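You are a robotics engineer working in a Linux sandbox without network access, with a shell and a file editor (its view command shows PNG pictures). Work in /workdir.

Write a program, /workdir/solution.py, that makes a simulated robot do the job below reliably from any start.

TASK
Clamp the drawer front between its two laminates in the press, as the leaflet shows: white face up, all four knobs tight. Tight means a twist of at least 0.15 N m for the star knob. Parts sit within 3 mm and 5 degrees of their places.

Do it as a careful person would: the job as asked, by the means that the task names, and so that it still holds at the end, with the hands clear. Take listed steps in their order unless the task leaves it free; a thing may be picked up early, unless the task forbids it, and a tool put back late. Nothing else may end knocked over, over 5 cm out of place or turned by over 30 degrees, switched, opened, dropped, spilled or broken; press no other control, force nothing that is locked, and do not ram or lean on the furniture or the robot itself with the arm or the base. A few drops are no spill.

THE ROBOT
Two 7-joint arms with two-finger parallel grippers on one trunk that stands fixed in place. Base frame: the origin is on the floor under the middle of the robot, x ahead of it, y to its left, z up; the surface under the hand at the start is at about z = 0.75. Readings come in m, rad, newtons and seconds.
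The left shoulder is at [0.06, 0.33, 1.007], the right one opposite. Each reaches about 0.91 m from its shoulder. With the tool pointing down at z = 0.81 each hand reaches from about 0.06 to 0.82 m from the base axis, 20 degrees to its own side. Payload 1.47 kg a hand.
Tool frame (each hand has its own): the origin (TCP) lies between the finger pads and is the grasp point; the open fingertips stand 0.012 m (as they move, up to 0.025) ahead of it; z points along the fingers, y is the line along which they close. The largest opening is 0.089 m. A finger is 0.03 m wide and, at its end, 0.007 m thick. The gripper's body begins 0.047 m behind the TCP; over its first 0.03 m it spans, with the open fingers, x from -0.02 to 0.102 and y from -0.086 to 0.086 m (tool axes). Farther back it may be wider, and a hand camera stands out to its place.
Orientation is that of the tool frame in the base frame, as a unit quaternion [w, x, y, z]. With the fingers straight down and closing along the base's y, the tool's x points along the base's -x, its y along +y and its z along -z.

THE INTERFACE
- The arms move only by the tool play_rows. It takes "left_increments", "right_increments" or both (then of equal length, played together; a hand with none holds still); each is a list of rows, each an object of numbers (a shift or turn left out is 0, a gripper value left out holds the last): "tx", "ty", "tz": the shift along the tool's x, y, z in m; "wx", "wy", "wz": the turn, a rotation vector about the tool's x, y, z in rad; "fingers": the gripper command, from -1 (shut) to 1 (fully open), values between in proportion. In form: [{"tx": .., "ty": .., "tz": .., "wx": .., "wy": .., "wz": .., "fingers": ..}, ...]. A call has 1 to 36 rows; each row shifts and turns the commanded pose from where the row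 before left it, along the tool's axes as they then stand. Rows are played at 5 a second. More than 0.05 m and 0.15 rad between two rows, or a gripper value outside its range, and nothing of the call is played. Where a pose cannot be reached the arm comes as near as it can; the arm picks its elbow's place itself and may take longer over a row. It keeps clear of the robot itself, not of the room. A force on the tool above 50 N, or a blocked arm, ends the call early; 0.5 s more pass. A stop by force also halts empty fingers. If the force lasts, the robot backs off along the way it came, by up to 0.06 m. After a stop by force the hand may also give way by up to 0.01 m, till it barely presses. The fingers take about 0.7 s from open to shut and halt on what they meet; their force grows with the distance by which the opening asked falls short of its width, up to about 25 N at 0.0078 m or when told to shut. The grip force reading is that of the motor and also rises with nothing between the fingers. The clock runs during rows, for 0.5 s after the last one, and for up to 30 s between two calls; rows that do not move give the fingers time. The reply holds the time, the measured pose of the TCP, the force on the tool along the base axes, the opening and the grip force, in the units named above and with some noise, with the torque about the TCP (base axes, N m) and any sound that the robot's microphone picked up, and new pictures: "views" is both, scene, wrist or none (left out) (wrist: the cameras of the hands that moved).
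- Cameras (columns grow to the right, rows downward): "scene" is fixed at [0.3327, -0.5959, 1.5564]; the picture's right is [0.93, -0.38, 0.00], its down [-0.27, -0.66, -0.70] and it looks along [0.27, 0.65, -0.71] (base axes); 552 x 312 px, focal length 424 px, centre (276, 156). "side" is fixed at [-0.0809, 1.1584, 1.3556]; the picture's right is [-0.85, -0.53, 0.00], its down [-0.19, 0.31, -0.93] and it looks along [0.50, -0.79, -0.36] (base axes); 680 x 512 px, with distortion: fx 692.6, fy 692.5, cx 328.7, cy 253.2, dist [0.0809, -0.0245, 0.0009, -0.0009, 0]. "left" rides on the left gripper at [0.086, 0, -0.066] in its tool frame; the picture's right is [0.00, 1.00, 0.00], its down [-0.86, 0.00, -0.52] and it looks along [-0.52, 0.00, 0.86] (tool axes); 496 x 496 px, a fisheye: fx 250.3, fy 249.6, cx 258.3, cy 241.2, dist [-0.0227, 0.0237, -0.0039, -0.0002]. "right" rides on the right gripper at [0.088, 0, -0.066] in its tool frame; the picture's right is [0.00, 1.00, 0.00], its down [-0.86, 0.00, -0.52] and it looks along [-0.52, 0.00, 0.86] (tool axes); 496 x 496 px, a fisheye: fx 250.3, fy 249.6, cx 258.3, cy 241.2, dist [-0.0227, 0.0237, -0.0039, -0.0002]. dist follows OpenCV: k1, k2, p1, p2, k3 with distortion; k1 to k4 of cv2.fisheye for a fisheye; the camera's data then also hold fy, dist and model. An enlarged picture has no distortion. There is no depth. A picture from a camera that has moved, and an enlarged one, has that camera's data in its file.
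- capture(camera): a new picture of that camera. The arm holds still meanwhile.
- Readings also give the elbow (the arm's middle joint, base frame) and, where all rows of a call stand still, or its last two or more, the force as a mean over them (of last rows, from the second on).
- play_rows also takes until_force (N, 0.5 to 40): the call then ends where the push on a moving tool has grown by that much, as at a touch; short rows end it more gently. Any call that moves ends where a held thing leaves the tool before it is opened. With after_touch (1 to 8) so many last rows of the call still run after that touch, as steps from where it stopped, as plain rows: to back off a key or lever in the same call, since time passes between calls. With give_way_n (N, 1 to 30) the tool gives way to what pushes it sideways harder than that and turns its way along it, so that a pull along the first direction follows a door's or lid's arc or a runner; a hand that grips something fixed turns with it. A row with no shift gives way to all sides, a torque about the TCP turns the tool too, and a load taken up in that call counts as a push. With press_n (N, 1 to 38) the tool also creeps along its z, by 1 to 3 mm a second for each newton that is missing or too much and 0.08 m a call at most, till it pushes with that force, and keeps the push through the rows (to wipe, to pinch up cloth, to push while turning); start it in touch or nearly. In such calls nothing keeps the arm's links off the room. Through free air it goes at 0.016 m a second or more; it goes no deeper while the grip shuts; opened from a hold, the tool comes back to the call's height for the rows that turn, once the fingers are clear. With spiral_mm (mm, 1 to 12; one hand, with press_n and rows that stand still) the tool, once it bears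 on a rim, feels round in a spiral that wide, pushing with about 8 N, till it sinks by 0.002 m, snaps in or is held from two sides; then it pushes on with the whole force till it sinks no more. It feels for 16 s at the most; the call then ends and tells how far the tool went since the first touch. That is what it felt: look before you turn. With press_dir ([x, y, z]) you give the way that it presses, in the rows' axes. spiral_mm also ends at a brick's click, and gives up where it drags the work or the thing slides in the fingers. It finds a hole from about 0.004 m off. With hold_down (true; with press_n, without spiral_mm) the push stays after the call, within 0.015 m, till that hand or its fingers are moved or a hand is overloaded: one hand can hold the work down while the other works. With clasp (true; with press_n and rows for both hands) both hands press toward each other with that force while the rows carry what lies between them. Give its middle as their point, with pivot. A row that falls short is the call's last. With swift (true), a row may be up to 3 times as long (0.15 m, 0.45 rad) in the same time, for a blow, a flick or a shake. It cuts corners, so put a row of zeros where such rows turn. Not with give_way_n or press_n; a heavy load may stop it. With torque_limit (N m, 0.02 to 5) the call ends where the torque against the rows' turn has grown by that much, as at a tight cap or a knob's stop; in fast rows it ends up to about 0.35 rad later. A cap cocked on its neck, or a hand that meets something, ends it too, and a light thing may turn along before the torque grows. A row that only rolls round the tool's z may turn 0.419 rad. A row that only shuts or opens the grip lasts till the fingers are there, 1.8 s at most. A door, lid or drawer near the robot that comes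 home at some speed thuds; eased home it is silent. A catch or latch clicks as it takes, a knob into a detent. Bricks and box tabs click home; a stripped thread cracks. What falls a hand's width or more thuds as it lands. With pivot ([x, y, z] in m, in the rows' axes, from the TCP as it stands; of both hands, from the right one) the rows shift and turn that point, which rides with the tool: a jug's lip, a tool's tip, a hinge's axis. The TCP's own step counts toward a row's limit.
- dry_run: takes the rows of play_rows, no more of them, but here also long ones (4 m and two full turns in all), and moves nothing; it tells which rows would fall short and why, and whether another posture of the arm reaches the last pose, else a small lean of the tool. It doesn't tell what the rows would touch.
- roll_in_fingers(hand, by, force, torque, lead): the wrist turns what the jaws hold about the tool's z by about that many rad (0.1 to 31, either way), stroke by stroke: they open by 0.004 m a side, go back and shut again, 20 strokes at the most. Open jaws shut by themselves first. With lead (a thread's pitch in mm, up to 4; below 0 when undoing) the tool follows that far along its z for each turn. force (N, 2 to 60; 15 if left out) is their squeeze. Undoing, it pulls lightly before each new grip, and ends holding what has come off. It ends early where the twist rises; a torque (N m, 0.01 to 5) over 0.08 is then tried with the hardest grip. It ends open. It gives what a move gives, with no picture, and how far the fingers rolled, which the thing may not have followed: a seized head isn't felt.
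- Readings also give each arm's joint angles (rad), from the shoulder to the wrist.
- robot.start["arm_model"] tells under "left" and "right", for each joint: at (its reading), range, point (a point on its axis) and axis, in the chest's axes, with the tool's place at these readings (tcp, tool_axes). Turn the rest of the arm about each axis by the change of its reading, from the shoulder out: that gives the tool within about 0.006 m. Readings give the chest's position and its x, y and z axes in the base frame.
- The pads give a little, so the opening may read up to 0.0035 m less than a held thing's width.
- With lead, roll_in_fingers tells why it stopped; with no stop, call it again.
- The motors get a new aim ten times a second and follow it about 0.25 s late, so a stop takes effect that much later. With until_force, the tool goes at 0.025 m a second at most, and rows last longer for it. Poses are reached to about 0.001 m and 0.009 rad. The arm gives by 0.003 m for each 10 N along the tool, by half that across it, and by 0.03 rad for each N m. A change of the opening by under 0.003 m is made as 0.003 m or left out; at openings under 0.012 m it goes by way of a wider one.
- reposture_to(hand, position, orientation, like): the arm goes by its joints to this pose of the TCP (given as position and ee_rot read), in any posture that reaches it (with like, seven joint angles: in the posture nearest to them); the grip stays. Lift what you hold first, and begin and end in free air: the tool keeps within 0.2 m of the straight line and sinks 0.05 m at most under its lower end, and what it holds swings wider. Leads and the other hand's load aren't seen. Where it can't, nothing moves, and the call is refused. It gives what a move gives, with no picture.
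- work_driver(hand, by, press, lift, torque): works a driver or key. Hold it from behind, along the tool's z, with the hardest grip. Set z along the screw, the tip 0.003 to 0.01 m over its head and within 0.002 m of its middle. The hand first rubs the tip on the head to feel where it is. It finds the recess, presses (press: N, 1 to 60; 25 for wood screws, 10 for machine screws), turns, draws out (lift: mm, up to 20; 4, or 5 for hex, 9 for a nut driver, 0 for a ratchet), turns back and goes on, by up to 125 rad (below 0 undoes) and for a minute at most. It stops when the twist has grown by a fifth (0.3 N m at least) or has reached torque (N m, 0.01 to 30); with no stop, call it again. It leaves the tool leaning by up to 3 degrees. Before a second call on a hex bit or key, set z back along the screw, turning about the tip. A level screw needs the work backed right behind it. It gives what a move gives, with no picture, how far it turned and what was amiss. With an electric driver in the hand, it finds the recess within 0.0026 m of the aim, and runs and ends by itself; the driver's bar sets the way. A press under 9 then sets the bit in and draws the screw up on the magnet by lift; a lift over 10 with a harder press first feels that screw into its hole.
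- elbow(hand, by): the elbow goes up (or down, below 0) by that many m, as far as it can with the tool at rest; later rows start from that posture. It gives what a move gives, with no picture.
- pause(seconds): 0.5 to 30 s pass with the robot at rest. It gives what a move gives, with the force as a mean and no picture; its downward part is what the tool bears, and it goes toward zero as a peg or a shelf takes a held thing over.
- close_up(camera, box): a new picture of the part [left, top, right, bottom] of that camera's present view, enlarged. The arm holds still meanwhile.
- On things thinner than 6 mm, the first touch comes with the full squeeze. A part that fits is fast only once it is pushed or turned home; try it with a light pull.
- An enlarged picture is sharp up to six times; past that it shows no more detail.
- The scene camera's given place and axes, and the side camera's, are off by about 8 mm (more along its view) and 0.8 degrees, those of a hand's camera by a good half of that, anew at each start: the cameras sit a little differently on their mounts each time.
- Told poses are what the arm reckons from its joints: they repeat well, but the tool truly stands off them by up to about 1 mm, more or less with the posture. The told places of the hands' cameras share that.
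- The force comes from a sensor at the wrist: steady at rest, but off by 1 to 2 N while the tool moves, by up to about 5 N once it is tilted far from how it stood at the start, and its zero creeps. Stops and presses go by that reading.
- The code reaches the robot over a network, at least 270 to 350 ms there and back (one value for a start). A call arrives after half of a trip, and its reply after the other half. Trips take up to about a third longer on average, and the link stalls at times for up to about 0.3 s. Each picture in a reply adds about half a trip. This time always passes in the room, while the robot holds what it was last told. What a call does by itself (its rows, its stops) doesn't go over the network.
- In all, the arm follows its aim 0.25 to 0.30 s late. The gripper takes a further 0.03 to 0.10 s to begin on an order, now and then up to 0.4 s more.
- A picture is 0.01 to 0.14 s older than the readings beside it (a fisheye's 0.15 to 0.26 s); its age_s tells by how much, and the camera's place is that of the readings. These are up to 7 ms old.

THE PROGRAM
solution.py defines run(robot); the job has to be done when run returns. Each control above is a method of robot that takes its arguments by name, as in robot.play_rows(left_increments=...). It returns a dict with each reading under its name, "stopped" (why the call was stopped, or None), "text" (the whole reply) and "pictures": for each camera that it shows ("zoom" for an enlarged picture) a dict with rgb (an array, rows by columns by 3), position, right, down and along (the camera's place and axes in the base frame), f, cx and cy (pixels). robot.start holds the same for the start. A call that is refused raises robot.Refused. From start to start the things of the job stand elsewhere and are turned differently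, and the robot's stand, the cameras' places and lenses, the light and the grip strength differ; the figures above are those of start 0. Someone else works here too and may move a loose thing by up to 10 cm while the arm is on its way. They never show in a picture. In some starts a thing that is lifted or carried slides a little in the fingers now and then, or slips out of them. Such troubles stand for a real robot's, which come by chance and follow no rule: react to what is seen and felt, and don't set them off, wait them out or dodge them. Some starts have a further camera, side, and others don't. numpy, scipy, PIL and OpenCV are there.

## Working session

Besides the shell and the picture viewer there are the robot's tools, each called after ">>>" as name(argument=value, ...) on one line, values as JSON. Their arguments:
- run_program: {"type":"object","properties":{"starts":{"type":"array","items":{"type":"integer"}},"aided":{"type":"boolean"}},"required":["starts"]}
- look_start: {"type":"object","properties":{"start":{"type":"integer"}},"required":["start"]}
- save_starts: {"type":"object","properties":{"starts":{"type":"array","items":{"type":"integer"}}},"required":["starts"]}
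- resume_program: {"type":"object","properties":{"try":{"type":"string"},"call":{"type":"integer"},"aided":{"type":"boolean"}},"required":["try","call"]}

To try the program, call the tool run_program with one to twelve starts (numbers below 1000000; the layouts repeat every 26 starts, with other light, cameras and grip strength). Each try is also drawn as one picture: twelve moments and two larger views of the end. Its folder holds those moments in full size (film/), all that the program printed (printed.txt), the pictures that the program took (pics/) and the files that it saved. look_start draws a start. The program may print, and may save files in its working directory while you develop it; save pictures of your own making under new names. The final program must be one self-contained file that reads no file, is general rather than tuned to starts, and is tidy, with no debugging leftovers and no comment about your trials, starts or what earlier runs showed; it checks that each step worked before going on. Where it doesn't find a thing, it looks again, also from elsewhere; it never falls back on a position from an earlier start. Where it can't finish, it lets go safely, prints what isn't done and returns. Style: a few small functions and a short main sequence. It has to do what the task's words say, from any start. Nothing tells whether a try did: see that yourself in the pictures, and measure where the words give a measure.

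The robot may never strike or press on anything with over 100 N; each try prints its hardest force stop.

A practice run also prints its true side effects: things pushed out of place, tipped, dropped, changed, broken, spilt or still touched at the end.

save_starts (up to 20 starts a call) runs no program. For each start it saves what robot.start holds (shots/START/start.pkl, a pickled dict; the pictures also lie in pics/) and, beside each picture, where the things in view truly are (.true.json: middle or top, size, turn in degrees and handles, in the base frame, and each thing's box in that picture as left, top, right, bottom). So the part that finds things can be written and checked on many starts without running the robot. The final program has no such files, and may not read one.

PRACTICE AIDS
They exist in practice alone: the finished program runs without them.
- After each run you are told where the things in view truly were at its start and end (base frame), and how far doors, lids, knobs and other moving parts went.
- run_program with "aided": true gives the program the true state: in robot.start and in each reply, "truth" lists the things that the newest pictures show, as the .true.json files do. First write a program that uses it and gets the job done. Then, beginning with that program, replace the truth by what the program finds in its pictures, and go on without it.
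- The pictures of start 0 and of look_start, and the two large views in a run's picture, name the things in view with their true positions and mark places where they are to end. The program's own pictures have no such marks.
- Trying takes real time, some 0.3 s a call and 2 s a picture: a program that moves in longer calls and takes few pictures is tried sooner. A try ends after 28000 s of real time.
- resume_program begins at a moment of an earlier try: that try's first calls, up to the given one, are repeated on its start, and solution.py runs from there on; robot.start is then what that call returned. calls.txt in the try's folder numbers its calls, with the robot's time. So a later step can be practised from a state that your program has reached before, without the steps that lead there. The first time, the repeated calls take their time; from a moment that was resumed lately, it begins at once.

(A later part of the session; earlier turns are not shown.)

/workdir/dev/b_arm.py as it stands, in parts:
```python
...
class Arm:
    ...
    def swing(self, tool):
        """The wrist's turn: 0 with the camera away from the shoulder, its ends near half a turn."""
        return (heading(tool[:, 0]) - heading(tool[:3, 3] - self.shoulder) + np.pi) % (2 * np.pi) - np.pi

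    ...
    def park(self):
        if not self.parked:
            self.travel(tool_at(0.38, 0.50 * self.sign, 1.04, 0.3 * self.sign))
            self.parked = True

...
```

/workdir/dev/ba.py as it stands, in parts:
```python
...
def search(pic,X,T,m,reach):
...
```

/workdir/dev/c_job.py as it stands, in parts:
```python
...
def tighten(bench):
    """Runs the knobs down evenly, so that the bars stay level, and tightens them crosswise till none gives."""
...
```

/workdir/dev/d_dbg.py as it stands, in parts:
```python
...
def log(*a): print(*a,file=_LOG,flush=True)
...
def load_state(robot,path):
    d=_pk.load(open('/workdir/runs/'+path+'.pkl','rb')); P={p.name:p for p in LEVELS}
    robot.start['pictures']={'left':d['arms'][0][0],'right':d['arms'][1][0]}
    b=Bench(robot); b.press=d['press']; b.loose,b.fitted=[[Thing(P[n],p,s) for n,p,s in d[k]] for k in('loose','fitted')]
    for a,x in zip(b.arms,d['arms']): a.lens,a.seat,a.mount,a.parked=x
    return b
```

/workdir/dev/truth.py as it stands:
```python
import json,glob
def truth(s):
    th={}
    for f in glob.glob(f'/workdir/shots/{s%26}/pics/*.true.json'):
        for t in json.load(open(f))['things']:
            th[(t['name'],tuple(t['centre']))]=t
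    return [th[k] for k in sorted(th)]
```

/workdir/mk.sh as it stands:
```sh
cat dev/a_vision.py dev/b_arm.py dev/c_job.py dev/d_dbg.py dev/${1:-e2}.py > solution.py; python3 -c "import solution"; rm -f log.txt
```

>>> run_program(starts=[54,66,8,69,53,57], aided=true)

```text
start 54: the program ran to its end; ended at 207 s after 93 calls; force stops 0; side effects: none; picture: runs/018_start54/film.png
truly, at the start (base frame, m): brown backing laminate middle [0.605, 0.275, 0.779], turned 0.0 degrees; plywood drawer front middle [0.605, 0.361, 0.785], turned 0.0 degrees; white face laminate middle [0.605, 0.447, 0.779], turned 0.0 degrees; red pressing block middle [0.605, -0.045, 0.787], turned 0.0 degrees; clamping bar middle [0.605, -0.117, 0.777], turned 0.0 degrees; clamping bar middle [0.605, -0.171, 0.777], turned 0.0 degrees; steel spacer middle [0.528, -0.271, 0.755], turned 31.0 degrees; steel spacer middle [0.792, -0.196, 0.773], turned -163.0 degrees; steel spacer middle [0.62, -0.217, 0.773], turned 2.0 degrees; steel spacer middle [0.712, -0.169, 0.773], turned 151.0 degrees; star knob middle [0.725, 0.22, 0.779], turned -90.0 degrees; star knob middle [0.725, 0.15, 0.779], turned -90.0 degrees; star knob middle [0.709, 0.086, 0.779], turned 147.0 degrees; star knob middle [0.725, 0.01, 0.779], turned -90.0 degrees; laminate chip middle [0.39, -0.165, 0.751], turned -30.0 degrees; laminate press middle [0.595, 0.115, 0.823], turned -90.0 degrees
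truly, at the end (base frame, m): brown backing laminate middle [0.606, 0.274, 0.779], turned 0.0 degrees; plywood drawer front middle [0.605, 0.361, 0.785], turned 0.0 degrees; white face laminate middle [0.604, 0.446, 0.779], turned 0.0 degrees; red pressing block middle [0.605, -0.045, 0.787], turned 0.0 degrees; clamping bar middle [0.605, -0.117, 0.777], turned 0.0 degrees; clamping bar middle [0.605, -0.171, 0.777], turned 0.0 degrees; steel spacer middle [0.528, -0.271, 0.755], turned 31.0 degrees; steel spacer middle [0.792, -0.196, 0.773], turned -163.0 degrees; steel spacer middle [0.62, -0.217, 0.773], turned 2.0 degrees; steel spacer middle [0.712, -0.169, 0.773], turned 151.0 degrees; star knob middle [0.725, 0.22, 0.779], turned -90.0 degrees; star knob middle [0.725, 0.15, 0.779], turned -90.0 degrees; star knob middle [0.709, 0.086, 0.779], turned 147.0 degrees; star knob middle [0.725, 0.01, 0.779], turned -90.0 degrees; flat file middle [0.605, 0.525, 0.752], turned 3.0 degrees; used sanding disc middle [0.535, 0.605, 0.851], turned -90.0 degrees
truly, parts that move: grinder pad turns from 0 (shut) to 360 (open) degrees: 0 at the start, 0 to 0 on the way, 0 at the end
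brown t18 grip 22.7 [1,1,18,0] [0,0,18,0] [1,0,17,0] [0,1,18,0] [0,1,18,1] [1,0,18,0] [1,1,18,0]
plywood t86 grip 23.3 [1,0,17,0] [0,0,17,0] [1,0,23,0] [0,1,23,0] [1,0,23,0] [0,1,23,0] [1,0,24,0]
white t152 grip 27.7 [0,0,17,0] [0,1,19,1] [0,0,18,1] [0,0,17,1] [0,1,18,1] [0,0,18,1] [0,1,18,0]

start 66: the program ran to its end; ended at 151 s after 69 calls; force stops 0; side effects: none; picture: runs/018_start66/film.png
truly, at the start (base frame, m): brown backing laminate middle [0.605, 0.175, 0.779], turned 0.0 degrees; plywood drawer front middle [0.605, 0.261, 0.785], turned 0.0 degrees; white face laminate middle [0.605, 0.347, 0.779], turned 0.0 degrees; red pressing block middle [0.605, -0.145, 0.787], turned 0.0 degrees; clamping bar middle [0.605, -0.217, 0.777], turned 0.0 degrees; clamping bar middle [0.641, -0.315, 0.777], turned 97.0 degrees; steel spacer middle [0.507, -0.389, 0.755], turned 173.0 degrees; steel spacer middle [0.795, -0.274, 0.773], turned -3.0 degrees; steel spacer middle [0.727, -0.267, 0.773], turned -81.0 degrees; steel spacer middle [0.744, -0.308, 0.773], turned 109.0 degrees; star knob middle [0.725, 0.12, 0.779], turned -90.0 degrees; star knob middle [0.725, 0.05, 0.779], turned -90.0 degrees; star knob middle [0.725, -0.02, 0.779], turned -90.0 degrees; star knob middle [0.725, -0.09, 0.779], turned -90.0 degrees; laminate press middle [0.595, 0.015, 0.823], turned -90.0 degrees; laminate chip middle [0.39, -0.265, 0.751], turned -30.0 degrees
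truly, at the end (base frame, m): brown backing laminate middle [0.619, 0.177, 0.779], turned -8.0 degrees; plywood drawer front middle [0.603, 0.261, 0.785], turned 0.0 degrees; white face laminate middle [0.605, 0.347, 0.779], turned 0.0 degrees; red pressing block middle [0.605, -0.145, 0.787], turned 0.0 degrees; clamping bar middle [0.605, -0.217, 0.777], turned 0.0 degrees; clamping bar middle [0.641, -0.315, 0.777], turned 97.0 degrees; steel spacer middle [0.507, -0.389, 0.755], turned 173.0 degrees; steel spacer middle [0.795, -0.274, 0.773], turned -3.0 degrees; steel spacer middle [0.727, -0.267, 0.773], turned -81.0 degrees; steel spacer middle [0.744, -0.308, 0.773], turned 109.0 degrees; star knob middle [0.725, 0.12, 0.779], turned -90.0 degrees; star knob middle [0.725, 0.05, 0.779], turned -90.0 degrees; star knob middle [0.725, -0.02, 0.779], turned -90.0 degrees; star knob middle [0.725, -0.09, 0.779], turned -90.0 degrees; flat file middle [0.605, 0.425, 0.752], turned 3.0 degrees; used sanding disc middle [0.535, 0.505, 0.851], turned -90.0 degrees
truly, parts that move: grinder pad turns from 0 (shut) to 360 (open) degrees: 0 at the start, 0 to 0 on the way, 0 at the end
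brown t17 grip 0.1 [0,0,18,1] [0,0,18,1] [0,0,19,1] DROP after 26.9 s at z 0.946  stopped in row 12 (left hand): the held thin ([0.619, 0.177, 0.779], -8.0, 0)
plywood t57 grip 0.0 [0,0,17,0] [0,-1,18,0] DROP after 20.7 s at z 0.855  stopped in row 16 (left hand): the held thin ([0.603, 0.261, 0.785], 0.0, 0)
white t94 grip 22.0 [1,-1,17,1] [1,0,18,1] [1,-1,18,1] [0,0,17,1] [0,0,17,1] [1,0,17,1] [1,0,18,1]

start 8: the program ran to its end; ended at 169 s after 77 calls; force stops 0; side effects: none; picture: runs/018_start8/film.png
truly, at the start (base frame, m): brown backing laminate middle [0.605, 0.275, 0.779], turned 0.0 degrees; plywood drawer front middle [0.605, 0.361, 0.785], turned 0.0 degrees; white face laminate middle [0.605, 0.447, 0.779], turned 0.0 degrees; red pressing block middle [0.605, -0.045, 0.787], turned 0.0 degrees; clamping bar middle [0.605, -0.117, 0.777], turned 0.0 degrees; clamping bar middle [0.605, -0.171, 0.777], turned 0.0 degrees; steel spacer middle [0.572, -0.276, 0.76], turned 178.0 degrees; steel spacer middle [0.715, -0.217, 0.773], turned 28.0 degrees; steel spacer middle [0.715, -0.156, 0.773], turned 123.0 degrees; steel spacer middle [0.654, -0.274, 0.76], turned -11.0 degrees; star knob middle [0.725, 0.22, 0.779], turned -90.0 degrees; star knob middle [0.725, 0.15, 0.779], turned -90.0 degrees; star knob middle [0.725, 0.08, 0.779], turned -90.0 degrees; star knob middle [0.725, 0.01, 0.779], turned -90.0 degrees; laminate press middle [0.595, 0.115, 0.823], turned -90.0 degrees; laminate chip middle [0.39, -0.165, 0.751], turned -30.0 degrees
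truly, at the end (base frame, m): brown backing laminate middle [0.606, 0.274, 0.779], turned 0.0 degrees; plywood drawer front middle [0.603, 0.361, 0.785], turned 2.0 degrees; white face laminate middle [0.606, 0.446, 0.779], turned 0.0 degrees; red pressing block middle [0.605, -0.045, 0.787], turned 0.0 degrees; clamping bar middle [0.605, -0.117, 0.777], turned 0.0 degrees; clamping bar middle [0.605, -0.171, 0.777], turned 0.0 degrees; steel spacer middle [0.572, -0.276, 0.76], turned 178.0 degrees; steel spacer middle [0.715, -0.217, 0.773], turned 28.0 degrees; steel spacer middle [0.715, -0.156, 0.773], turned 123.0 degrees; steel spacer middle [0.654, -0.274, 0.76], turned -11.0 degrees; star knob middle [0.725, 0.22, 0.779], turned -90.0 degrees; star knob middle [0.725, 0.15, 0.779], turned -90.0 degrees; star knob middle [0.725, 0.08, 0.779], turned -90.0 degrees; star knob middle [0.725, 0.01, 0.779], turned -90.0 degrees; flat file middle [0.605, 0.525, 0.752], turned 3.0 degrees; used sanding disc middle [0.535, 0.605, 0.851], turned -90.0 degrees
truly, parts that move: grinder pad turns from 0 (shut) to 360 (open) degrees: 0 at the start, 0 to 0 on the way, 0 at the end
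brown t16 grip 18.5 [0,1,18,1] [0,1,18,1] [0,1,17,0] [0,1,18,1] [0,1,17,1] [0,1,17,1] [0,1,18,1]
plywood t81 grip 0.0 [0,1,17,0] [0,0,18,0] DROP after 20.0 s at z 0.891  stopped in row 15 (left hand): the held thin ([0.603, 0.361, 0.785], 2.0, 0)
white t113 grip 17.7 [1,1,18,1] [0,1,18,1] [1,1,18,2] [0,1,18,1] [1,0,18,1] [0,1,18,1] [1,1,18,1]

start 69: the program ran to its end; ended at 161 s after 73 calls; force stops 0; side effects: none; picture: runs/018_start69/film.png
truly, at the start (base frame, m): brown backing laminate middle [0.605, 0.175, 0.779], turned 0.0 degrees; plywood drawer front middle [0.605, 0.261, 0.785], turned 0.0 degrees; white face laminate middle [0.605, 0.347, 0.779], turned 0.0 degrees; red pressing block middle [0.605, -0.145, 0.787], turned 0.0 degrees; clamping bar middle [0.674, -0.208, 0.777], turned 6.0 degrees; clamping bar middle [0.605, -0.271, 0.777], turned 0.0 degrees; steel spacer middle [0.46, -0.278, 0.76], turned -73.0 degrees; steel spacer middle [0.623, -0.342, 0.773], turned -177.0 degrees; steel spacer middle [0.712, -0.254, 0.773], turned 80.0 degrees; steel spacer middle [0.768, -0.23, 0.773], turned 132.0 degrees; star knob middle [0.725, 0.12, 0.779], turned -90.0 degrees; star knob middle [0.725, 0.05, 0.779], turned -90.0 degrees; star knob middle [0.725, -0.02, 0.779], turned -90.0 degrees; star knob middle [0.725, -0.09, 0.779], turned -90.0 degrees; laminate press middle [0.595, 0.015, 0.823], turned -90.0 degrees; press kit board middle [0.72, 0.015, 0.764], turned -90.0 degrees
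truly, at the end (base frame, m): brown backing laminate middle [0.605, 0.176, 0.779], turned 0.0 degrees; plywood drawer front middle [0.605, 0.262, 0.785], turned 0.0 degrees; white face laminate middle [0.604, 0.318, 0.776], turned 1.0 degrees; red pressing block middle [0.605, -0.145, 0.787], turned 0.0 degrees; clamping bar middle [0.674, -0.208, 0.777], turned 6.0 degrees; clamping bar middle [0.605, -0.271, 0.777], turned 0.0 degrees; steel spacer middle [0.46, -0.278, 0.76], turned -73.0 degrees; steel spacer middle [0.623, -0.342, 0.773], turned -177.0 degrees; steel spacer middle [0.712, -0.254, 0.773], turned 80.0 degrees; steel spacer middle [0.768, -0.23, 0.773], turned 132.0 degrees; star knob middle [0.725, 0.12, 0.779], turned -90.0 degrees; star knob middle [0.725, 0.05, 0.779], turned -90.0 degrees; star knob middle [0.725, -0.02, 0.779], turned -90.0 degrees; star knob middle [0.725, -0.09, 0.779], turned -90.0 degrees; used sanding disc middle [0.535, 0.505, 0.851], turned -90.0 degrees; grinder pad middle [0.535, 0.505, 0.844], turned to 0.0 degrees (shut 0.0, open 360.0)
truly, parts that move: grinder pad turns from 0 (shut) to 360 (open) degrees: 0 at the start, 0 to 0 on the way, 0 at the end
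brown t17 grip 19.3 [0,-1,18,1] [-1,-1,18,1] [-1,0,18,1] [-1,-1,18,1] [0,-1,18,1] [-1,0,18,1] [0,-1,19,1]
plywood t85 grip 19.8 [-1,-1,18,1] [-1,0,18,0] [0,-1,17,1] [-1,-1,17,1] [0,-1,17,0] [0,-1,17,0] [0,-1,17,1]
white t152 grip 0.6 DROP after 6.1 s at z 0.916  stopped in row 14 (left hand): the held thin ([0.604, 0.318, 0.776], 1.0, 14)

start 53: the program ran to its end; ended at 159 s after 72 calls; force stops 0; side effects: none; picture: runs/018_start53/film.png
truly, at the start (base frame, m): brown backing laminate middle [0.605, 0.225, 0.779], turned 0.0 degrees; plywood drawer front middle [0.605, 0.311, 0.785], turned 0.0 degrees; white face laminate middle [0.605, 0.397, 0.779], turned 0.0 degrees; red pressing block middle [0.605, -0.095, 0.787], turned 0.0 degrees; clamping bar middle [0.692, -0.165, 0.777], turned -173.0 degrees; clamping bar middle [0.605, -0.221, 0.777], turned 0.0 degrees; steel spacer middle [0.479, -0.222, 0.773], turned 2.0 degrees; steel spacer middle [0.64, -0.266, 0.773], turned 123.0 degrees; steel spacer middle [0.8, -0.197, 0.773], turned -157.0 degrees; steel spacer middle [0.679, -0.336, 0.755], turned -22.0 degrees; star knob middle [0.725, 0.17, 0.779], turned -90.0 degrees; star knob middle [0.725, 0.1, 0.779], turned -90.0 degrees; star knob middle [0.725, 0.03, 0.779], turned -90.0 degrees; star knob middle [0.725, -0.04, 0.779], turned -90.0 degrees; laminate press middle [0.595, 0.065, 0.823], turned -90.0 degrees; laminate chip middle [0.39, -0.215, 0.751], turned -30.0 degrees
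truly, at the end (base frame, m): brown backing laminate middle [0.604, 0.222, 0.779], turned 2.0 degrees; plywood drawer front middle [0.605, 0.311, 0.785], turned 0.0 degrees; white face laminate middle [0.604, 0.397, 0.779], turned 0.0 degrees; red pressing block middle [0.605, -0.095, 0.787], turned 0.0 degrees; clamping bar middle [0.692, -0.165, 0.777], turned -173.0 degrees; clamping bar middle [0.605, -0.221, 0.777], turned 0.0 degrees; steel spacer middle [0.479, -0.222, 0.773], turned 2.0 degrees; steel spacer middle [0.64, -0.266, 0.773], turned 123.0 degrees; steel spacer middle [0.8, -0.197, 0.773], turned -157.0 degrees; steel spacer middle [0.679, -0.336, 0.755], turned -22.0 degrees; star knob middle [0.725, 0.17, 0.779], turned -90.0 degrees; star knob middle [0.725, 0.1, 0.779], turned -90.0 degrees; star knob middle [0.725, 0.03, 0.779], turned -90.0 degrees; star knob middle [0.725, -0.04, 0.779], turned -90.0 degrees; flat file middle [0.605, 0.475, 0.752], turned 3.0 degrees; used sanding disc middle [0.535, 0.555, 0.851], turned -90.0 degrees
truly, parts that move: grinder pad turns from 0 (shut) to 360 (open) degrees: 0 at the start, 0 to 0 on the way, 0 at the end
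brown t17 grip 0.1 DROP after 1.9 s at z 0.945  stopped in row 6 (left hand): the held thing ([0.604, 0.222, 0.779], 2.0, 0)
plywood t32 grip 23.5 [-1,0,17,1] [-1,-1,18,1] [0,0,17,1] [-1,-1,17,1] [0,0,17,1] [0,-1,17,1] [0,0,17,0]
white t102 grip 27.5 [-1,0,17,0] [-1,0,17,0] [0,0,17,1] [0,0,17,1] [-1,-1,17,0] [0,0,17,0] [0,0,17,1]

start 57: the program ran to its end; ended at 211 s after 92 calls; force stops 0; side effects: none; picture: runs/018_start57/film.png
truly, at the start (base frame, m): brown backing laminate middle [0.605, 0.275, 0.779], turned 0.0 degrees; plywood drawer front middle [0.605, 0.361, 0.785], turned 0.0 degrees; white face laminate middle [0.605, 0.447, 0.779], turned 0.0 degrees; red pressing block middle [0.605, -0.045, 0.787], turned 0.0 degrees; clamping bar middle [0.605, -0.117, 0.777], turned 0.0 degrees; clamping bar middle [0.77, -0.203, 0.777], turned -44.0 degrees; steel spacer middle [0.456, -0.187, 0.755], turned -177.0 degrees; steel spacer middle [0.58, -0.181, 0.773], turned -64.0 degrees; steel spacer middle [0.611, -0.227, 0.773], turned -36.0 degrees; steel spacer middle [0.683, -0.198, 0.773], turned -54.0 degrees; star knob middle [0.725, 0.22, 0.779], turned -90.0 degrees; star knob middle [0.725, 0.15, 0.779], turned -90.0 degrees; star knob middle [0.705, 0.078, 0.779], turned 79.0 degrees; star knob middle [0.725, 0.01, 0.779], turned -90.0 degrees; laminate chip middle [0.39, -0.165, 0.751], turned -30.0 degrees; laminate press middle [0.595, 0.115, 0.823], turned -90.0 degrees
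truly, at the end (base frame, m): brown backing laminate middle [0.605, 0.275, 0.779], turned 0.0 degrees; plywood drawer front middle [0.606, 0.361, 0.785], turned 0.0 degrees; white face laminate middle [0.604, 0.447, 0.779], turned 0.0 degrees; red pressing block middle [0.605, -0.045, 0.787], turned 0.0 degrees; clamping bar middle [0.605, -0.117, 0.777], turned 0.0 degrees; clamping bar middle [0.77, -0.203, 0.777], turned -44.0 degrees; steel spacer middle [0.456, -0.187, 0.755], turned -177.0 degrees; steel spacer middle [0.58, -0.181, 0.773], turned -64.0 degrees; steel spacer middle [0.611, -0.227, 0.773], turned -36.0 degrees; steel spacer middle [0.683, -0.198, 0.773], turned -54.0 degrees; star knob middle [0.725, 0.22, 0.779], turned -90.0 degrees; star knob middle [0.725, 0.15, 0.779], turned -90.0 degrees; star knob middle [0.705, 0.078, 0.779], turned 79.0 degrees; star knob middle [0.725, 0.01, 0.779], turned -90.0 degrees; flat file middle [0.605, 0.525, 0.752], turned 3.0 degrees; used sanding disc middle [0.535, 0.605, 0.851], turned -90.0 degrees
truly, parts that move: grinder pad turns from 0 (shut) to 360 (open) degrees: 0 at the start, 0 to 0 on the way, 0 at the end
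brown t19 grip 25.2 [1,0,18,1] [1,0,18,1] [0,0,18,1] [0,0,18,1] [0,0,18,1] [0,1,18,1] [0,0,18,1]
plywood t87 grip 23.3 [0,0,16,0] [0,0,16,1] [0,1,16,0] [0,0,16,0] [0,0,17,0] [0,0,16,0] [1,0,17,0]
white t154 grip 24.4 [0,0,17,1] [0,1,17,1] [0,0,18,0] [-1,0,17,1] [-1,0,17,1] [0,1,17,1] [-1,1,17,1]
```

```bash
cd /workdir/runs && python3 - <<'E'
import glob,re
n=0;tot={}
for f in sorted(glob.glob('017_start*/log.txt')+glob.glob('014_start*/log.txt')+glob.glob('015*/log.txt')):
    L=[l for l in open(f) if 'det review' not in l and ('!!' not in l or 'since the first' in l)]
    part=None
    for i,l in enumerate(L):
        if l.startswith('PLAN'): plan=l; part=l.split()[2]
        if 'fit sight_press' in l: sp=l
        if 'lower seat_by_feel' in l:
            tot[part]=tot.get(part,0)+1
            left=float(l.split()[3])
            if left>7:
                nxt=[x for x in L[i+1:i+4] if 'SPIRAL' in x or 'confirm' in x]
                m=re.search(r'tool \(.*p(\S+) r',plan)
                print(f[:11],part,re.search(r'\[.*?\]',plan).group(0).replace(' ','' ),plan.split(']')[1].split()[0],'lean',m.group(1),'sight',sp.split()[4],'left',left,[re.sub(r'.*touch: ','',x.strip())[:32] if 'SPIRAL' in x else re.search(r'\[.{14}',x).group(0) for x in nxt])
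print(tot)
E
```

```text
017_start53 knob [0.048-0.0450.102] left lean 0.0 sight 0.61 left 8.9 ["[-0.0007, 0.001, -0.0003]']", '[ 0.7  0.9  0.2']
017_start53 knob [-0.048-0.0450.102] left lean -31.5 sight 0.00 left 9.2 ["[-0.0013, 0.0006, -0.0002]']", '[ 0.8  1.4 -0.1']
017_start55 knob [-0.0480.0450.102] left lean -11.5 sight 0.60 left 9.6 ["[-0.0024, -0.0002, -0.0076]']", '[-1.4 -0.  -0. ']
017_start57 spacer [-0.0480.0450.086] right lean 0.0 sight 0.46 left 24.2 ["[-0.0006, -0.0004, -0.0242]']", '[ 1.4 -0.7 -0.3']
017_start57 spacer [-0.048-0.0450.086] right lean 0.0 sight 0.34 left 24.7 ["[-0.0031, -0.0038, -0.0011]']", '[-0.1 -1.4 -0.1']
017_start61 spacer [0.048-0.0450.086] right lean -11.5 sight 0.66 left 24.4 ["[-0.0013, -0.0023, -0.0002]']", '[-1.1 -0.2 -0.2']
017_start61 knob [0.0480.0450.102] left lean -11.5 sight 0.67 left 8.4 ["[-0.0002, 0.0008, -0.0003]']", '[ 0.   0.6 -0.1']
017_start62 spacer [0.0480.0450.086] left lean -21.8 sight 0.39 left 24.8 ["[-0.0006, -0.0001, -0.0258]']", '[-0.8  0.5  0. ']
017_start62 spacer [-0.0480.0450.086] right lean -21.8 sight 0.30 left 25.8 ["[-0.001, -0.0018, -0.0249]']", '[-0.8 -0.5 -0. ']
017_start62 spacer [0.048-0.0450.086] left lean -11.5 sight 0.55 left 23.7 ["[-0.0029, -0.0011, -0.0009]']"]
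017_start69 spacer [0.048-0.0450.086] right lean 0.0 sight 0.61 left 24.3 ["[-0.0028, -0.0031, -0.0006]']", '[ 0.4  0.5 -0.2']
017_start70 spacer [0.0480.0450.086] left lean -21.8 sight 0.40 left 24.3 ["[-0.0002, -0.0019, -0.0027]']", '[-2.4 -0.4 -0. ']
017_start70 spacer [0.048-0.0450.086] left lean -11.5 sight 0.63 left 23.7 ["[0.0011, -0.0012, -0.0015]']"]
017_start73 spacer [-0.0480.0450.086] left lean -11.5 sight 0.59 left 23.9 ["[0.0015, 0.0003, -0.0051]']", '[ 1.1 -0.4 -0.1']
{'brown': 12, 'drawer': 12, 'white': 10, 'red': 11, 'bar': 18, 'spacer': 32, 'knob': 17}
```

```bash
cd /workdir/runs && for s in 55 61; do echo "=== $s"; grep -E "KNOWN knob|PLAN t[0-9]+ knob" 017_start$s/log.txt | cut -c1-200; grep -v "det review" 017_start$s/log.txt | tail -4 | cut -c1-230; done; cat ../dev/p1.py ../dev/p2.py ../dev/vt.py ../dev/s1.py; tail -1 017_start53/calls.txt;  tail -1 017_start57/calls.txt
```

```text
=== 55
KNOWN knob (0.7259 0.2198 0.7680 y29.5 p0.0 r0.0) 0.71
KNOWN knob (0.7257 0.0797 0.7680 y29.9 p0.0 r0.0) 0.68
KNOWN knob (0.7254 0.0096 0.7680 y29.8 p0.0 r0.0) 0.64
KNOWN knob (0.7257 0.1497 0.7680 y29.9 p0.0 r0.0) 0.58
PLAN t375 knob [0.048 0.045 0.102] left knob (0.7254 0.0096 0.7680 y29.8 p0.0 r0.0) tool (0.7280 0.0081 0.8026 y-30.2 p-11.5 r180.0) direct True True
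PLAN t615 knob [-0.048  0.045  0.102] left knob (0.7257 0.0797 0.7680 y29.9 p0.0 r0.0) tool (0.7286 0.0805 0.8026 y14.9 p-11.5 r180.0) direct True True
PLAN t647 knob [ 0.048 -0.045  0.102] left knob (0.7259 0.2198 0.7680 y29.5 p0.0 r0.0) tool (0.7259 0.2198 0.8001 y-75.5 p0.0 r-180.0) direct True True
PLAN t680 knob [-0.048 -0.045  0.102] left knob (0.7257 0.1497 0.7680 y29.9 p0.0 r0.0) tool (0.7239 0.1565 0.8001 y-75.1 p0.0 r180.0) direct True False
PLAN t680 knob [-0.048 -0.045  0.102] left knob (0.7257 0.1497 0.7680 y29.9 p0.0 r0.0) tool (0.7239 0.1565 0.8001 y-75.1 p0.0 r180.0) direct True False
   det look_again v81 knob ['0.71(0.7254 0.1502 0.7680 y29.7 ']
   settle [-0.  -0.1 -0.8 -0.2 -0.  -0.4] swing -1.06 spare 0.026 [0.202, 0.918, 0.094, 1.051, -0.08, 1.178, -1.018]
   lower pick left 31.2 xy [-0.1 -0.1] [0.2, -0.9, -0.5] 0.0488 stopped in row 3 (left hand): the force on the tool changed 
=== 61
KNOWN knob (0.7250 0.0797 0.7680 y29.0 p0.0 r0.0) 0.75
KNOWN knob (0.7250 0.2199 0.7680 y29.9 p0.0 r0.0) 0.72
KNOWN knob (0.7241 0.0097 0.7680 y29.4 p0.0 r0.0) 0.61
KNOWN knob (0.7246 0.1497 0.7680 y30.1 p0.0 r0.0) 0.60
PLAN t407 knob [0.048 0.045 0.102] left knob (0.7241 0.0097 0.7680 y29.4 p0.0 r0.0) tool (0.7267 0.0081 0.8026 y-30.6 p-11.5 r180.0) direct True True
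PLAN t624 knob [-0.048  0.045  0.102] left knob (0.7250 0.0797 0.7680 y29.0 p0.0 r0.0) tool (0.7280 0.0804 0.8026 y14.0 p-11.5 r180.0) direct True True
PLAN t654 knob [ 0.048 -0.045  0.102] left knob (0.7246 0.1497 0.7680 y30.1 p0.0 r0.0) tool (0.7246 0.1497 0.8001 y135.1 p0.0 r180.0) direct True True
   fit confirm v76 knob 0.86 [-0.3  0.4 -0.1 -0.  -0.1  0.1] (0.5465 0.1602 0.8699 y-0.1 p-0.1 r-0.0)
PLAN t654 knob [ 0.048 -0.045  0.102] left knob (0.7246 0.1497 0.7680 y30.1 p0.0 r0.0) tool (0.7246 0.1497 0.8001 y135.1 p0.0 r180.0) direct True True
   unfold left (np.float64(-0.2649187914476634), np.float64(2.62284283275328)) [0.237, 0.108, 0.031, 1.73, -0.005, 1.306, 2.506]
   det look_again v77 knob ['0.60(0.7252 0.1494 0.7680 y30.1 ']
import sys,pickle; sys.path.insert(0,'dev'); sys.path.insert(0,'.')
src=''.join(open(f'dev/{n}.py').read() for n in('a_vision','b_arm','c_job'))
exec(src)
from truth import truth
np.set_printoptions(precision=4,suppress=True,linewidth=200)
def ps(T): return '(%.4f %.4f %.4f y%.1f p%.1f r%.1f)'%(*T[:3,3],*Rotation.from_matrix(T[:3,:3]).as_euler('ZYX',degrees=True))
NAMES={'brown backing laminate':BROWN,'plywood drawer front':FRONT,'white face laminate':WHITE,'red pressing block':BLOCK,'clamping bar':BAR,'steel spacer':SPACER,'star knob':KNOB}
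def mkbench(s):
    class R: pass
    r=R(); r.start=pickle.load(open(f'shots/{s}/start.pkl','rb'))
    b=Bench(r)
    for t in truth(s):
        if t['name'] in NAMES:
            p=NAMES[t['name']]; yaw=np.radians(t['yaw'])
            if p is SPACER and 60<t['tilt']<120: p=ON_EDGE; yaw+=np.pi/2
            z=t['centre'][2]-p.height/2; z=min([TABLE,BOARD,RISERS],key=lambda l:abs(l-z))
            b.loose.append(Thing(p,frame(*t['centre'][:2],z,yaw)))
        if t['name']=='laminate press': b.press=frame(*t['centre'][:2],BOARD)
    if b.press is None: b.press=frame(0.595,b.at_hand(BROWN)[0].pose[1,3]-0.16,BOARD)
    return b
if __name__=='__main__':
    b=mkbench(0); t=b.at_hand(BROWN)[0]; arm=b.arms[0]
    for st in STYLES:
        for sp in (0,180):
            tool=t.pose@frame(yaw=np.radians(sp))@grasp_of(BROWN,st)
            print(st,sp,ps(tool),'spare %.3f %.3f swing %.2f room %.4f'%(arm.spare(tool),arm.spare(raised(tool,CRUISE-tool[2,3])),arm.swing(tool),room(tool,0.069,b.obstacles(but=t))))
from p1 import *
import time
for s in map(int,sys.argv[1:]):
    b=mkbench(s); line=[]; t0=time.time()
    for part,seat in STEPS:
        for k in range(4):
            try: p=choose(b,part,seat); arm,thing,grasp,direct=p.arm,p.thing,p.grasp,p.direct
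            except Setback as e: line.append('FAIL '+part.name); break
            tool=thing.pose@grasp
            lean=np.degrees(abs(np.arcsin(tool[2,0]))); rm=room(tool,thing.part.width+GAP,b.obstacles(but=thing))
            b.loose.remove(thing)
            d='%s%s%s'%(thing.part.name[:3] if thing.part is not ON_EDGE else 'EDGE',arm.side[0].upper(),'/%d'%lean if lean>1 else '')+('(%.1f)'%(rm*1e3) if rm<0.005 else '')
            if direct:
                m,turn=best_spin(arm,Thing(part,b.press@seat),grasp,b.obstacles()); rm=room(b.press@seat@turn@grasp,part.width+GAP,b.obstacles())
                line.append(d+('[%.1f]'%(rm*1e3) if rm<0.005 else '')); b.fitted.append(Thing(part,seat)); break
            line.append(d+'>'); b.loose.append(Thing(part,free_spot(b,part)))
    print(s,' '.join(line),'%.0fs'%(time.time()-t0))
import sys,pickle,time; sys.path.insert(0,'dev')
from a_vision import *
from mont import mont
np.set_printoptions(precision=4,suppress=True,linewidth=200)
def draw(view,things,scale=1.3,label='',others=()):
    im=cv2.resize((view.image**2).clip(0,255).astype(np.uint8)[...,::-1],None,fx=scale,fy=scale,interpolation=cv2.INTER_CUBIC).copy()
    for t in things:
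        P,_=t.part.edges(moved(inv(t.pose),view.eye)); P=moved(t.pose,P); s=view.shows(P,[o for o in others if o is not t])
        for u,k in zip(view.pixels(P),s):
            cv2.circle(im,tuple(np.round(((u+.5)*scale-.5)*4).clip(-9999,9999).astype(int).tolist()),4,(0,0,255) if k else (255,128,0),-1,cv2.LINE_AA,2)
    if label: cv2.putText(im,label,(3,int(496*scale)-6),0,0.5,(0,255,255),1)
    return im
M0=twist(np.array([-0.0021,0.0037,0.0092,0.0048,0.0031,-0.0033]))
def lview(l,m=M0): return View(l['pic'],m,pose_of(l['p'],Rotation.from_matrix(l['R'])),l['w'])
def ps(T): return '%.4f %.4f %.4f yaw %.1f p %.1f r %.1f'%(*T[:3,3],*Rotation.from_matrix(T[:3,:3]).as_euler('ZYX',degrees=True))
import glob
from truth import truth
def pview(f):
    d=pickle.load(open(f,'rb')); v=View.__new__(View)
    v.told,v.tool,v.opening,v.focal,v.centre=d['told'],d['tool'],d['opening'],d['focal'],d['centre']
    v.camera=v.told@d['mount']; v.eye=v.camera[:3,3]; v.image=np.sqrt(cv2.imdecode(d['rgb'],1).astype(np.float32)); v.blurred={}; v.d=d
    return v
def views(run,by=None): return [v for v in map(pview,sorted(glob.glob(f'runs/{run}/v*.pkl'))) if by is None or v.d['by']==by]
NAMES={'brown backing laminate':BROWN,'plywood drawer front':FRONT,'white face laminate':WHITE,'red pressing block':BLOCK,'clamping bar':BAR,'steel spacer':SPACER,'star knob':KNOB}
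def true_things(s):
    out=[]
    for t in truth(s):
        if t['name'] in NAMES:
            p=NAMES[t['name']]; yaw=np.radians(t['yaw'])
            if p is SPACER and 60<t['tilt']<120: p=ON_EDGE; yaw+=np.pi/2
            if p is KNOB: yaw=yaw
            z=t['centre'][2]-p.height/2; z=min([TABLE,BOARD,RISERS],key=lambda l:abs(l-z))
            out.append(Thing(p,frame(*t['centre'][:2],z,yaw)))
    return out
from vt import *
# show views: run n n n ...
ims=[]
for a in sys.argv[1:]:
    r,n=a.split(':'); v=pview('runs/%s/v%03d.pkl'%(r,int(n))); ims.append(draw(v,[],0.9,a+' '+v.d['by']))
mont(ims,'v/m1.png',min(4,len(ims)),1)
354 772.1 s close_up
335 723.9 s close_up
```

```bash
cd /workdir && cat > dev/e6.py <<'E'
def run(robot):
    t0=_time.time()
    bench=load_state(robot,'017_start53/s14')
    play=Arm.play
    def p2(s,rows,**o):
        a=s.swing(s.tool); r=play(s,rows,**o)
        if 'torque_limit' in o: log('      stroke %.2f'%(a-s.swing(s.tool)),'z %.4f'%s.tool[2,3],s.reply[s.side+'_ft_torque'],s.reply[s.side+'_force'],s.opening,(s.reply['stopped'] or '')[:70])
        return r
    Arm.play=p2
    try: tighten(bench); print('tight')
    except (Unfinished,Setback) as e: print('UNFINISHED',e)
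    for a in bench.arms: a.park()
    print('real %.0f'%(_time.time()-t0))
E
sh mk.sh e6
```

```text
(no output)
```

>>> resume_program(try="017_start53", call=354)

```text
start 53: the program ran to its end; ended at 1347 s after 242 calls; force stops 0; side effects: none; picture: runs/019_start53/film.png
truly, at the start (base frame, m): brown backing laminate middle [0.605, 0.225, 0.779], turned 0.0 degrees; plywood drawer front middle [0.605, 0.311, 0.785], turned 0.0 degrees; white face laminate middle [0.605, 0.397, 0.779], turned 0.0 degrees; red pressing block middle [0.605, -0.095, 0.787], turned 0.0 degrees; clamping bar middle [0.692, -0.165, 0.777], turned -173.0 degrees; clamping bar middle [0.605, -0.221, 0.777], turned 0.0 degrees; steel spacer middle [0.479, -0.222, 0.773], turned 2.0 degrees; steel spacer middle [0.64, -0.266, 0.773], turned 123.0 degrees; steel spacer middle [0.8, -0.197, 0.773], turned -157.0 degrees; steel spacer middle [0.679, -0.336, 0.755], turned -22.0 degrees; star knob middle [0.725, 0.17, 0.779], turned -90.0 degrees; star knob middle [0.725, 0.1, 0.779], turned -90.0 degrees; star knob middle [0.725, 0.03, 0.779], turned -90.0 degrees; star knob middle [0.725, -0.04, 0.779], turned -90.0 degrees; laminate press middle [0.595, 0.065, 0.823], turned -90.0 degrees; laminate chip middle [0.39, -0.215, 0.751], turned -30.0 degrees
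truly, at the end (base frame, m): brown backing laminate middle [0.594, 0.066, 0.8], turned -90.0 degrees; plywood drawer front middle [0.595, 0.065, 0.808], turned -90.0 degrees; white face laminate middle [0.595, 0.065, 0.816], turned -90.0 degrees; red pressing block middle [0.595, 0.065, 0.826], turned 90.0 degrees; clamping bar middle [0.595, 0.11, 0.844], turned -180.0 degrees; clamping bar middle [0.595, 0.02, 0.844], turned 0.0 degrees; steel spacer middle [0.547, 0.02, 0.858], turned 6.0 degrees; steel spacer middle [0.642, 0.019, 0.858], turned 151.0 degrees; steel spacer middle [0.643, 0.11, 0.858], turned -139.0 degrees; steel spacer middle [0.547, 0.111, 0.858], turned 112.0 degrees; star knob middle [0.642, 0.02, 0.874], turned -113.0 degrees; star knob middle [0.546, 0.02, 0.874], turned -91.0 degrees; star knob middle [0.643, 0.11, 0.874], turned -140.0 degrees; star knob middle [0.547, 0.11, 0.874], turned -146.0 degrees; used sanding disc middle [0.535, 0.555, 0.851], turned -90.0 degrees; grinder pad middle [0.535, 0.555, 0.844], turned to 0.0 degrees (shut 0.0, open 360.0)
truly, parts that move: grinder pad turns from 0 (shut) to 360 (open) degrees: 0 at the start, 0 to 0 on the way, 0 at the end
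tight
real 1098
```

```bash
cd /workdir && grep -v -E "settle|unfold" runs/019_start53/log.txt | sed -E 's/stopped in row//; s/ +/ /g' | cut -c1-150
```

```text
 !! t772 left (0.5399 0.0235 0.9614 y-31.0 p-32.9 r-179.5) 0.0492 {'5.42 times; it has an f, cx and cy of its own': ''} None
 !! t772 right (0.3807 -0.4998 1.0416 y-16.9 p-0.1 r179.9) 0.0488 {'5.42 times; it has an f, cx and cy of its own': ''} None
 lower take_knob left -0.1 xy [ 0.3 -0.1] [-0.7, 0.6, -0.1] 0.0488 
 stroke 4.80 z 0.9012 [0.05, -0.17, 0.0] [-1.3, 2.7, 0.0] 0.0372 
 stroke 4.80 z 0.9001 [-0.11, -0.09, -0.01] [-1.7, 3.1, 0.2] 0.0368 
 stroke 4.80 z 0.8989 [-0.16, -0.12, 0.01] [-1.5, 3.4, 0.3] 0.0376 
 stroke 4.80 z 0.8985 [0.05, 0.03, -0.01] [-2.2, 2.6, 0.7] 0.038 
 stroke 4.81 z 0.8977 [0.06, -0.14, -0.03] [-0.8, 2.8, -0.1] 0.038 
 stroke 4.81 z 0.8963 [-0.09, -0.13, 0.01] [-3.8, 1.7, 0.6] 0.0376 
 stroke 4.80 z 0.8953 [0.12, 0.0, -0.03] [-0.4, 2.8, 0.2] 0.0372 
TURN [0.048 0.045 0.0953] (7, 0.39999999999999997, 0.15) None t860
 lower take_knob left -0.1 xy [-0.9 0.3] [-0.7, 1.0, -0.3] 0.0512 
 stroke 4.80 z 0.9016 [-0.14, -0.08, 0.01] [0.9, 1.8, 2.6] 0.0368 
 stroke 4.81 z 0.8995 [-0.03, -0.32, 0.01] [3.0, 1.7, -0.3] 0.0372 
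 stroke 4.81 z 0.8992 [-0.23, -0.29, 0.01] [1.5, 3.7, 1.1] 0.0376 
 stroke 4.80 z 0.8976 [-0.05, -0.26, 0.0] [1.5, 1.9, -0.3] 0.038 
 stroke 4.81 z 0.8971 [-0.08, -0.23, -0.02] [1.9, 2.3, -0.3] 0.0376 
 stroke 4.80 z 0.8954 [-0.12, -0.11, -0.03] [1.3, 2.2, -0.2] 0.0372 
 stroke 4.80 z 0.8947 [0.03, -0.28, -0.03] [1.2, 2.1, -0.3] 0.0368 
TURN [-0.048 -0.045 0.0953] (7, 0.39999999999999997, 0.15) None t943
 lower take_knob left -0.3 xy [ 0.1 -0.1] [-0.5, 1.0, -0.3] 0.0508 
 stroke 4.80 z 0.9008 [-0.2, -0.07, 0.01] [-3.3, 2.1, 0.1] 0.0376 
 stroke 4.80 z 0.8999 [-0.29, -0.14, -0.01] [-3.4, 3.8, 1.2] 0.0368 
 stroke 4.80 z 0.8983 [-0.19, -0.09, -0.02] [-0.7, 3.7, -0.2] 0.0372 
 stroke 4.81 z 0.8979 [-0.25, -0.06, 0.01] [-2.3, 3.7, 0.4] 0.0376 
 stroke 4.80 z 0.8965 [-0.21, -0.09, 0.01] [-3.4, 2.9, 0.1] 0.038 
 stroke 4.81 z 0.8962 [-0.18, -0.07, 0.01] [-0.7, 3.5, 0.2] 0.0376 
 stroke 4.80 z 0.8945 [-0.23, -0.14, 0.01] [-4.0, 3.2, 0.3] 0.0372 
TURN [-0.048 0.045 0.0953] (7, 0.39999999999999997, 0.15) None t1020
 lower take_knob left -0.4 xy [0.2 0.1] [-0.3, 1.0, -0.1] 0.0512 
 stroke 4.81 z 0.9012 [-0.02, 0.06, -0.02] [-3.1, 1.9, 0.8] 0.0376 
 stroke 4.80 z 0.9001 [-0.09, -0.06, -0.02] [-1.1, 0.0, -0.2] 0.0372 
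 stroke 4.81 z 0.8988 [-0.09, -0.1, 0.01] [-0.7, -1.1, -0.3] 0.0368 
 stroke 4.80 z 0.8980 [-0.09, -0.07, -0.04] [-0.5, 0.2, -0.2] 0.0372 
 stroke 4.80 z 0.8965 [-0.21, -0.02, -0.03] [0.7, 1.1, -0.1] 0.0376 
 stroke 4.79 z 0.8958 [-0.15, -0.12, 0.01] [-0.1, 0.5, -0.1] 0.038 
 stroke 4.80 z 0.8947 [0.03, 0.01, -0.04] [0.3, -0.6, -0.2] 0.0376 
TURN [ 0.048 -0.045 0.0953] (7, 0.39999999999999997, 0.15) None t1100
 lower take_knob left -0.2 xy [ 0.1 -0.7] [-0.3, 0.8, -0.1] 0.0504 
 stroke 3.81 z 0.8947 [-0.13, -0.08, -0.11] [0.5, 1.8, -0.2] 0.0368 11 (left hand): the torque grew by the amount asked; th
TURN [0.048 0.045 0.0946] (3, 0.39999999999999997, 0.15) 3.8080151102620965 t1117
 lower take_knob left -0.4 xy [-0.5 -0.1] [-0.3, 0.9, 0.0] 0.0508 
 stroke 3.85 z 0.8950 [-0.13, -0.05, -0.08] [-0.2, 0.5, 0.0] 0.0372 12 (left hand): the torque grew by the amount asked; th
TURN [-0.048 -0.045 0.0945] (3, 0.39999999999999997, 0.15) 3.8530200149883727 t1140
 lower take_knob left 0.0 xy [0.7 0. ] [-0.5, 0.6, -0.1] 0.0512 
 stroke 4.29 z 0.8946 [0.01, -0.05, -0.16] [-1.0, 0.1, 0.1] 0.0368 13 (left hand): the torque grew by the amount asked; th
TURN [-0.048 0.045 0.0945] (3, 0.39999999999999997, 0.15) 4.290730034472311 t1160
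 lower take_knob left 0.8 xy [0.9 0.3] [-0.3, 0.7, -0.3] 0.0508 
 stroke 3.94 z 0.8958 [-0.17, 0.01, -0.08] [-1.0, 0.7, 1.0] 0.0372 13 (left hand): the torque grew by the amount asked; th
TURN [ 0.048 -0.045 0.0945] (3, 0.39999999999999997, 0.15) 3.936778165268361 t1183
 lower take_knob left 0.3 xy [0.4 0.2] [0.1, 0.7, 0.0] 0.0512 
 stroke 0.83 z 0.8946 [-0.01, 0.1, -0.23] [1.4, 0.5, -0.3] 0.0376 12 (left hand): the torque grew by the amount asked; th
TURN [0.048 0.045 0.0944] (3, 0.08, 0.33) 0.825262218887401 t1206
 lower take_knob left 0.2 xy [0.5 0. ] [-0.3, 0.9, -0.3] 0.0508 
 stroke 0.95 z 0.8955 [0.02, 0.12, 0.24] [0.8, 0.4, 2.8] 0.038 
 stroke 0.43 z 0.8942 [-0.05, 0.12, -0.24] [0.4, 2.3, -0.1] 0.0376 8 (left hand): the torque grew by the amount asked; the
TURN [-0.048 -0.045 0.0943] (3, 0.08, 0.33) 1.3800451106269573 t1231
 lower take_knob left -0.2 xy [-0.9 0.5] [0.0, 0.7, -0.1] 0.0512 
 stroke 0.95 z 0.8945 [-0.03, 0.03, 0.2] [5.3, -1.8, -0.3] 0.0368 
 stroke 0.16 z 0.8938 [-0.24, -0.34, -0.12] [-1.9, 2.3, 0.6] 0.0372 4 (left hand): the torque grew by the amount asked; the
TURN [-0.048 0.045 0.0942] (3, 0.08, 0.33) 1.116279517675804 t1261
 lower take_knob left 0.0 xy [-0.1 0. ] [-0.1, 0.8, -0.4] 0.0508 
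 stroke 0.95 z 0.8945 [-0.16, 0.0, 0.27] [-2.2, -1.0, -0.2] 0.038 
 stroke 0.30 z 0.8939 [-0.21, 0.14, -0.13] [3.0, -0.1, -0.4] 0.0368 6 (left hand): the torque grew by the amount asked; the
TURN [ 0.048 -0.045 0.0943] (3, 0.08, 0.33) 1.254910294060168 t1286
 lower take_knob left 0.1 xy [ 0.4 -0.3] [-0.2, 1.1, -0.4] 0.0508 
 stroke 0.15 z 0.8946 [-0.22, 0.08, -0.04] [0.1, 0.2, -0.2] 0.0376 4 (left hand): the torque grew by the amount asked; the
TURN [0.048 0.045 0.0944] (3, 0.08, 0.33) 0.1483338863632797 t1301
 lower take_knob left -0.6 xy [0.1 0.2] [-0.1, 1.0, -0.4] 0.0504 
 stroke 0.08 z 0.8943 [-0.16, 0.0, -0.04] [-0.7, -1.0, -0.3] 0.0372 4 (left hand): the torque grew by the amount asked; the
TURN [-0.048 -0.045 0.0943] (3, 0.08, 0.33) 0.08048845675392968 t1314
 lower take_knob left -0.5 xy [-0.1 -0.5] [0.0, 1.2, -0.3] 0.0512 
 stroke 0.11 z 0.8932 [-0.22, -0.04, -0.23] [0.3, 1.6, -0.2] 0.0368 4 (left hand): the torque grew by the amount asked; the
TURN [-0.048 0.045 0.0942] (3, 0.08, 0.33) 0.10515326289555471 t1329
 lower take_knob left -1.1 xy [0.4 0.2] [0.0, 1.0, 0.0] 0.0508 
 stroke 0.15 z 0.8944 [-0.16, 0.1, -0.31] [-1.6, 0.9, 1.1] 0.038 4 (left hand): the torque grew by the amount asked; the
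TURN [ 0.048 -0.045 0.0942] (3, 0.08, 0.33) 0.1539914230057331 t1342
```

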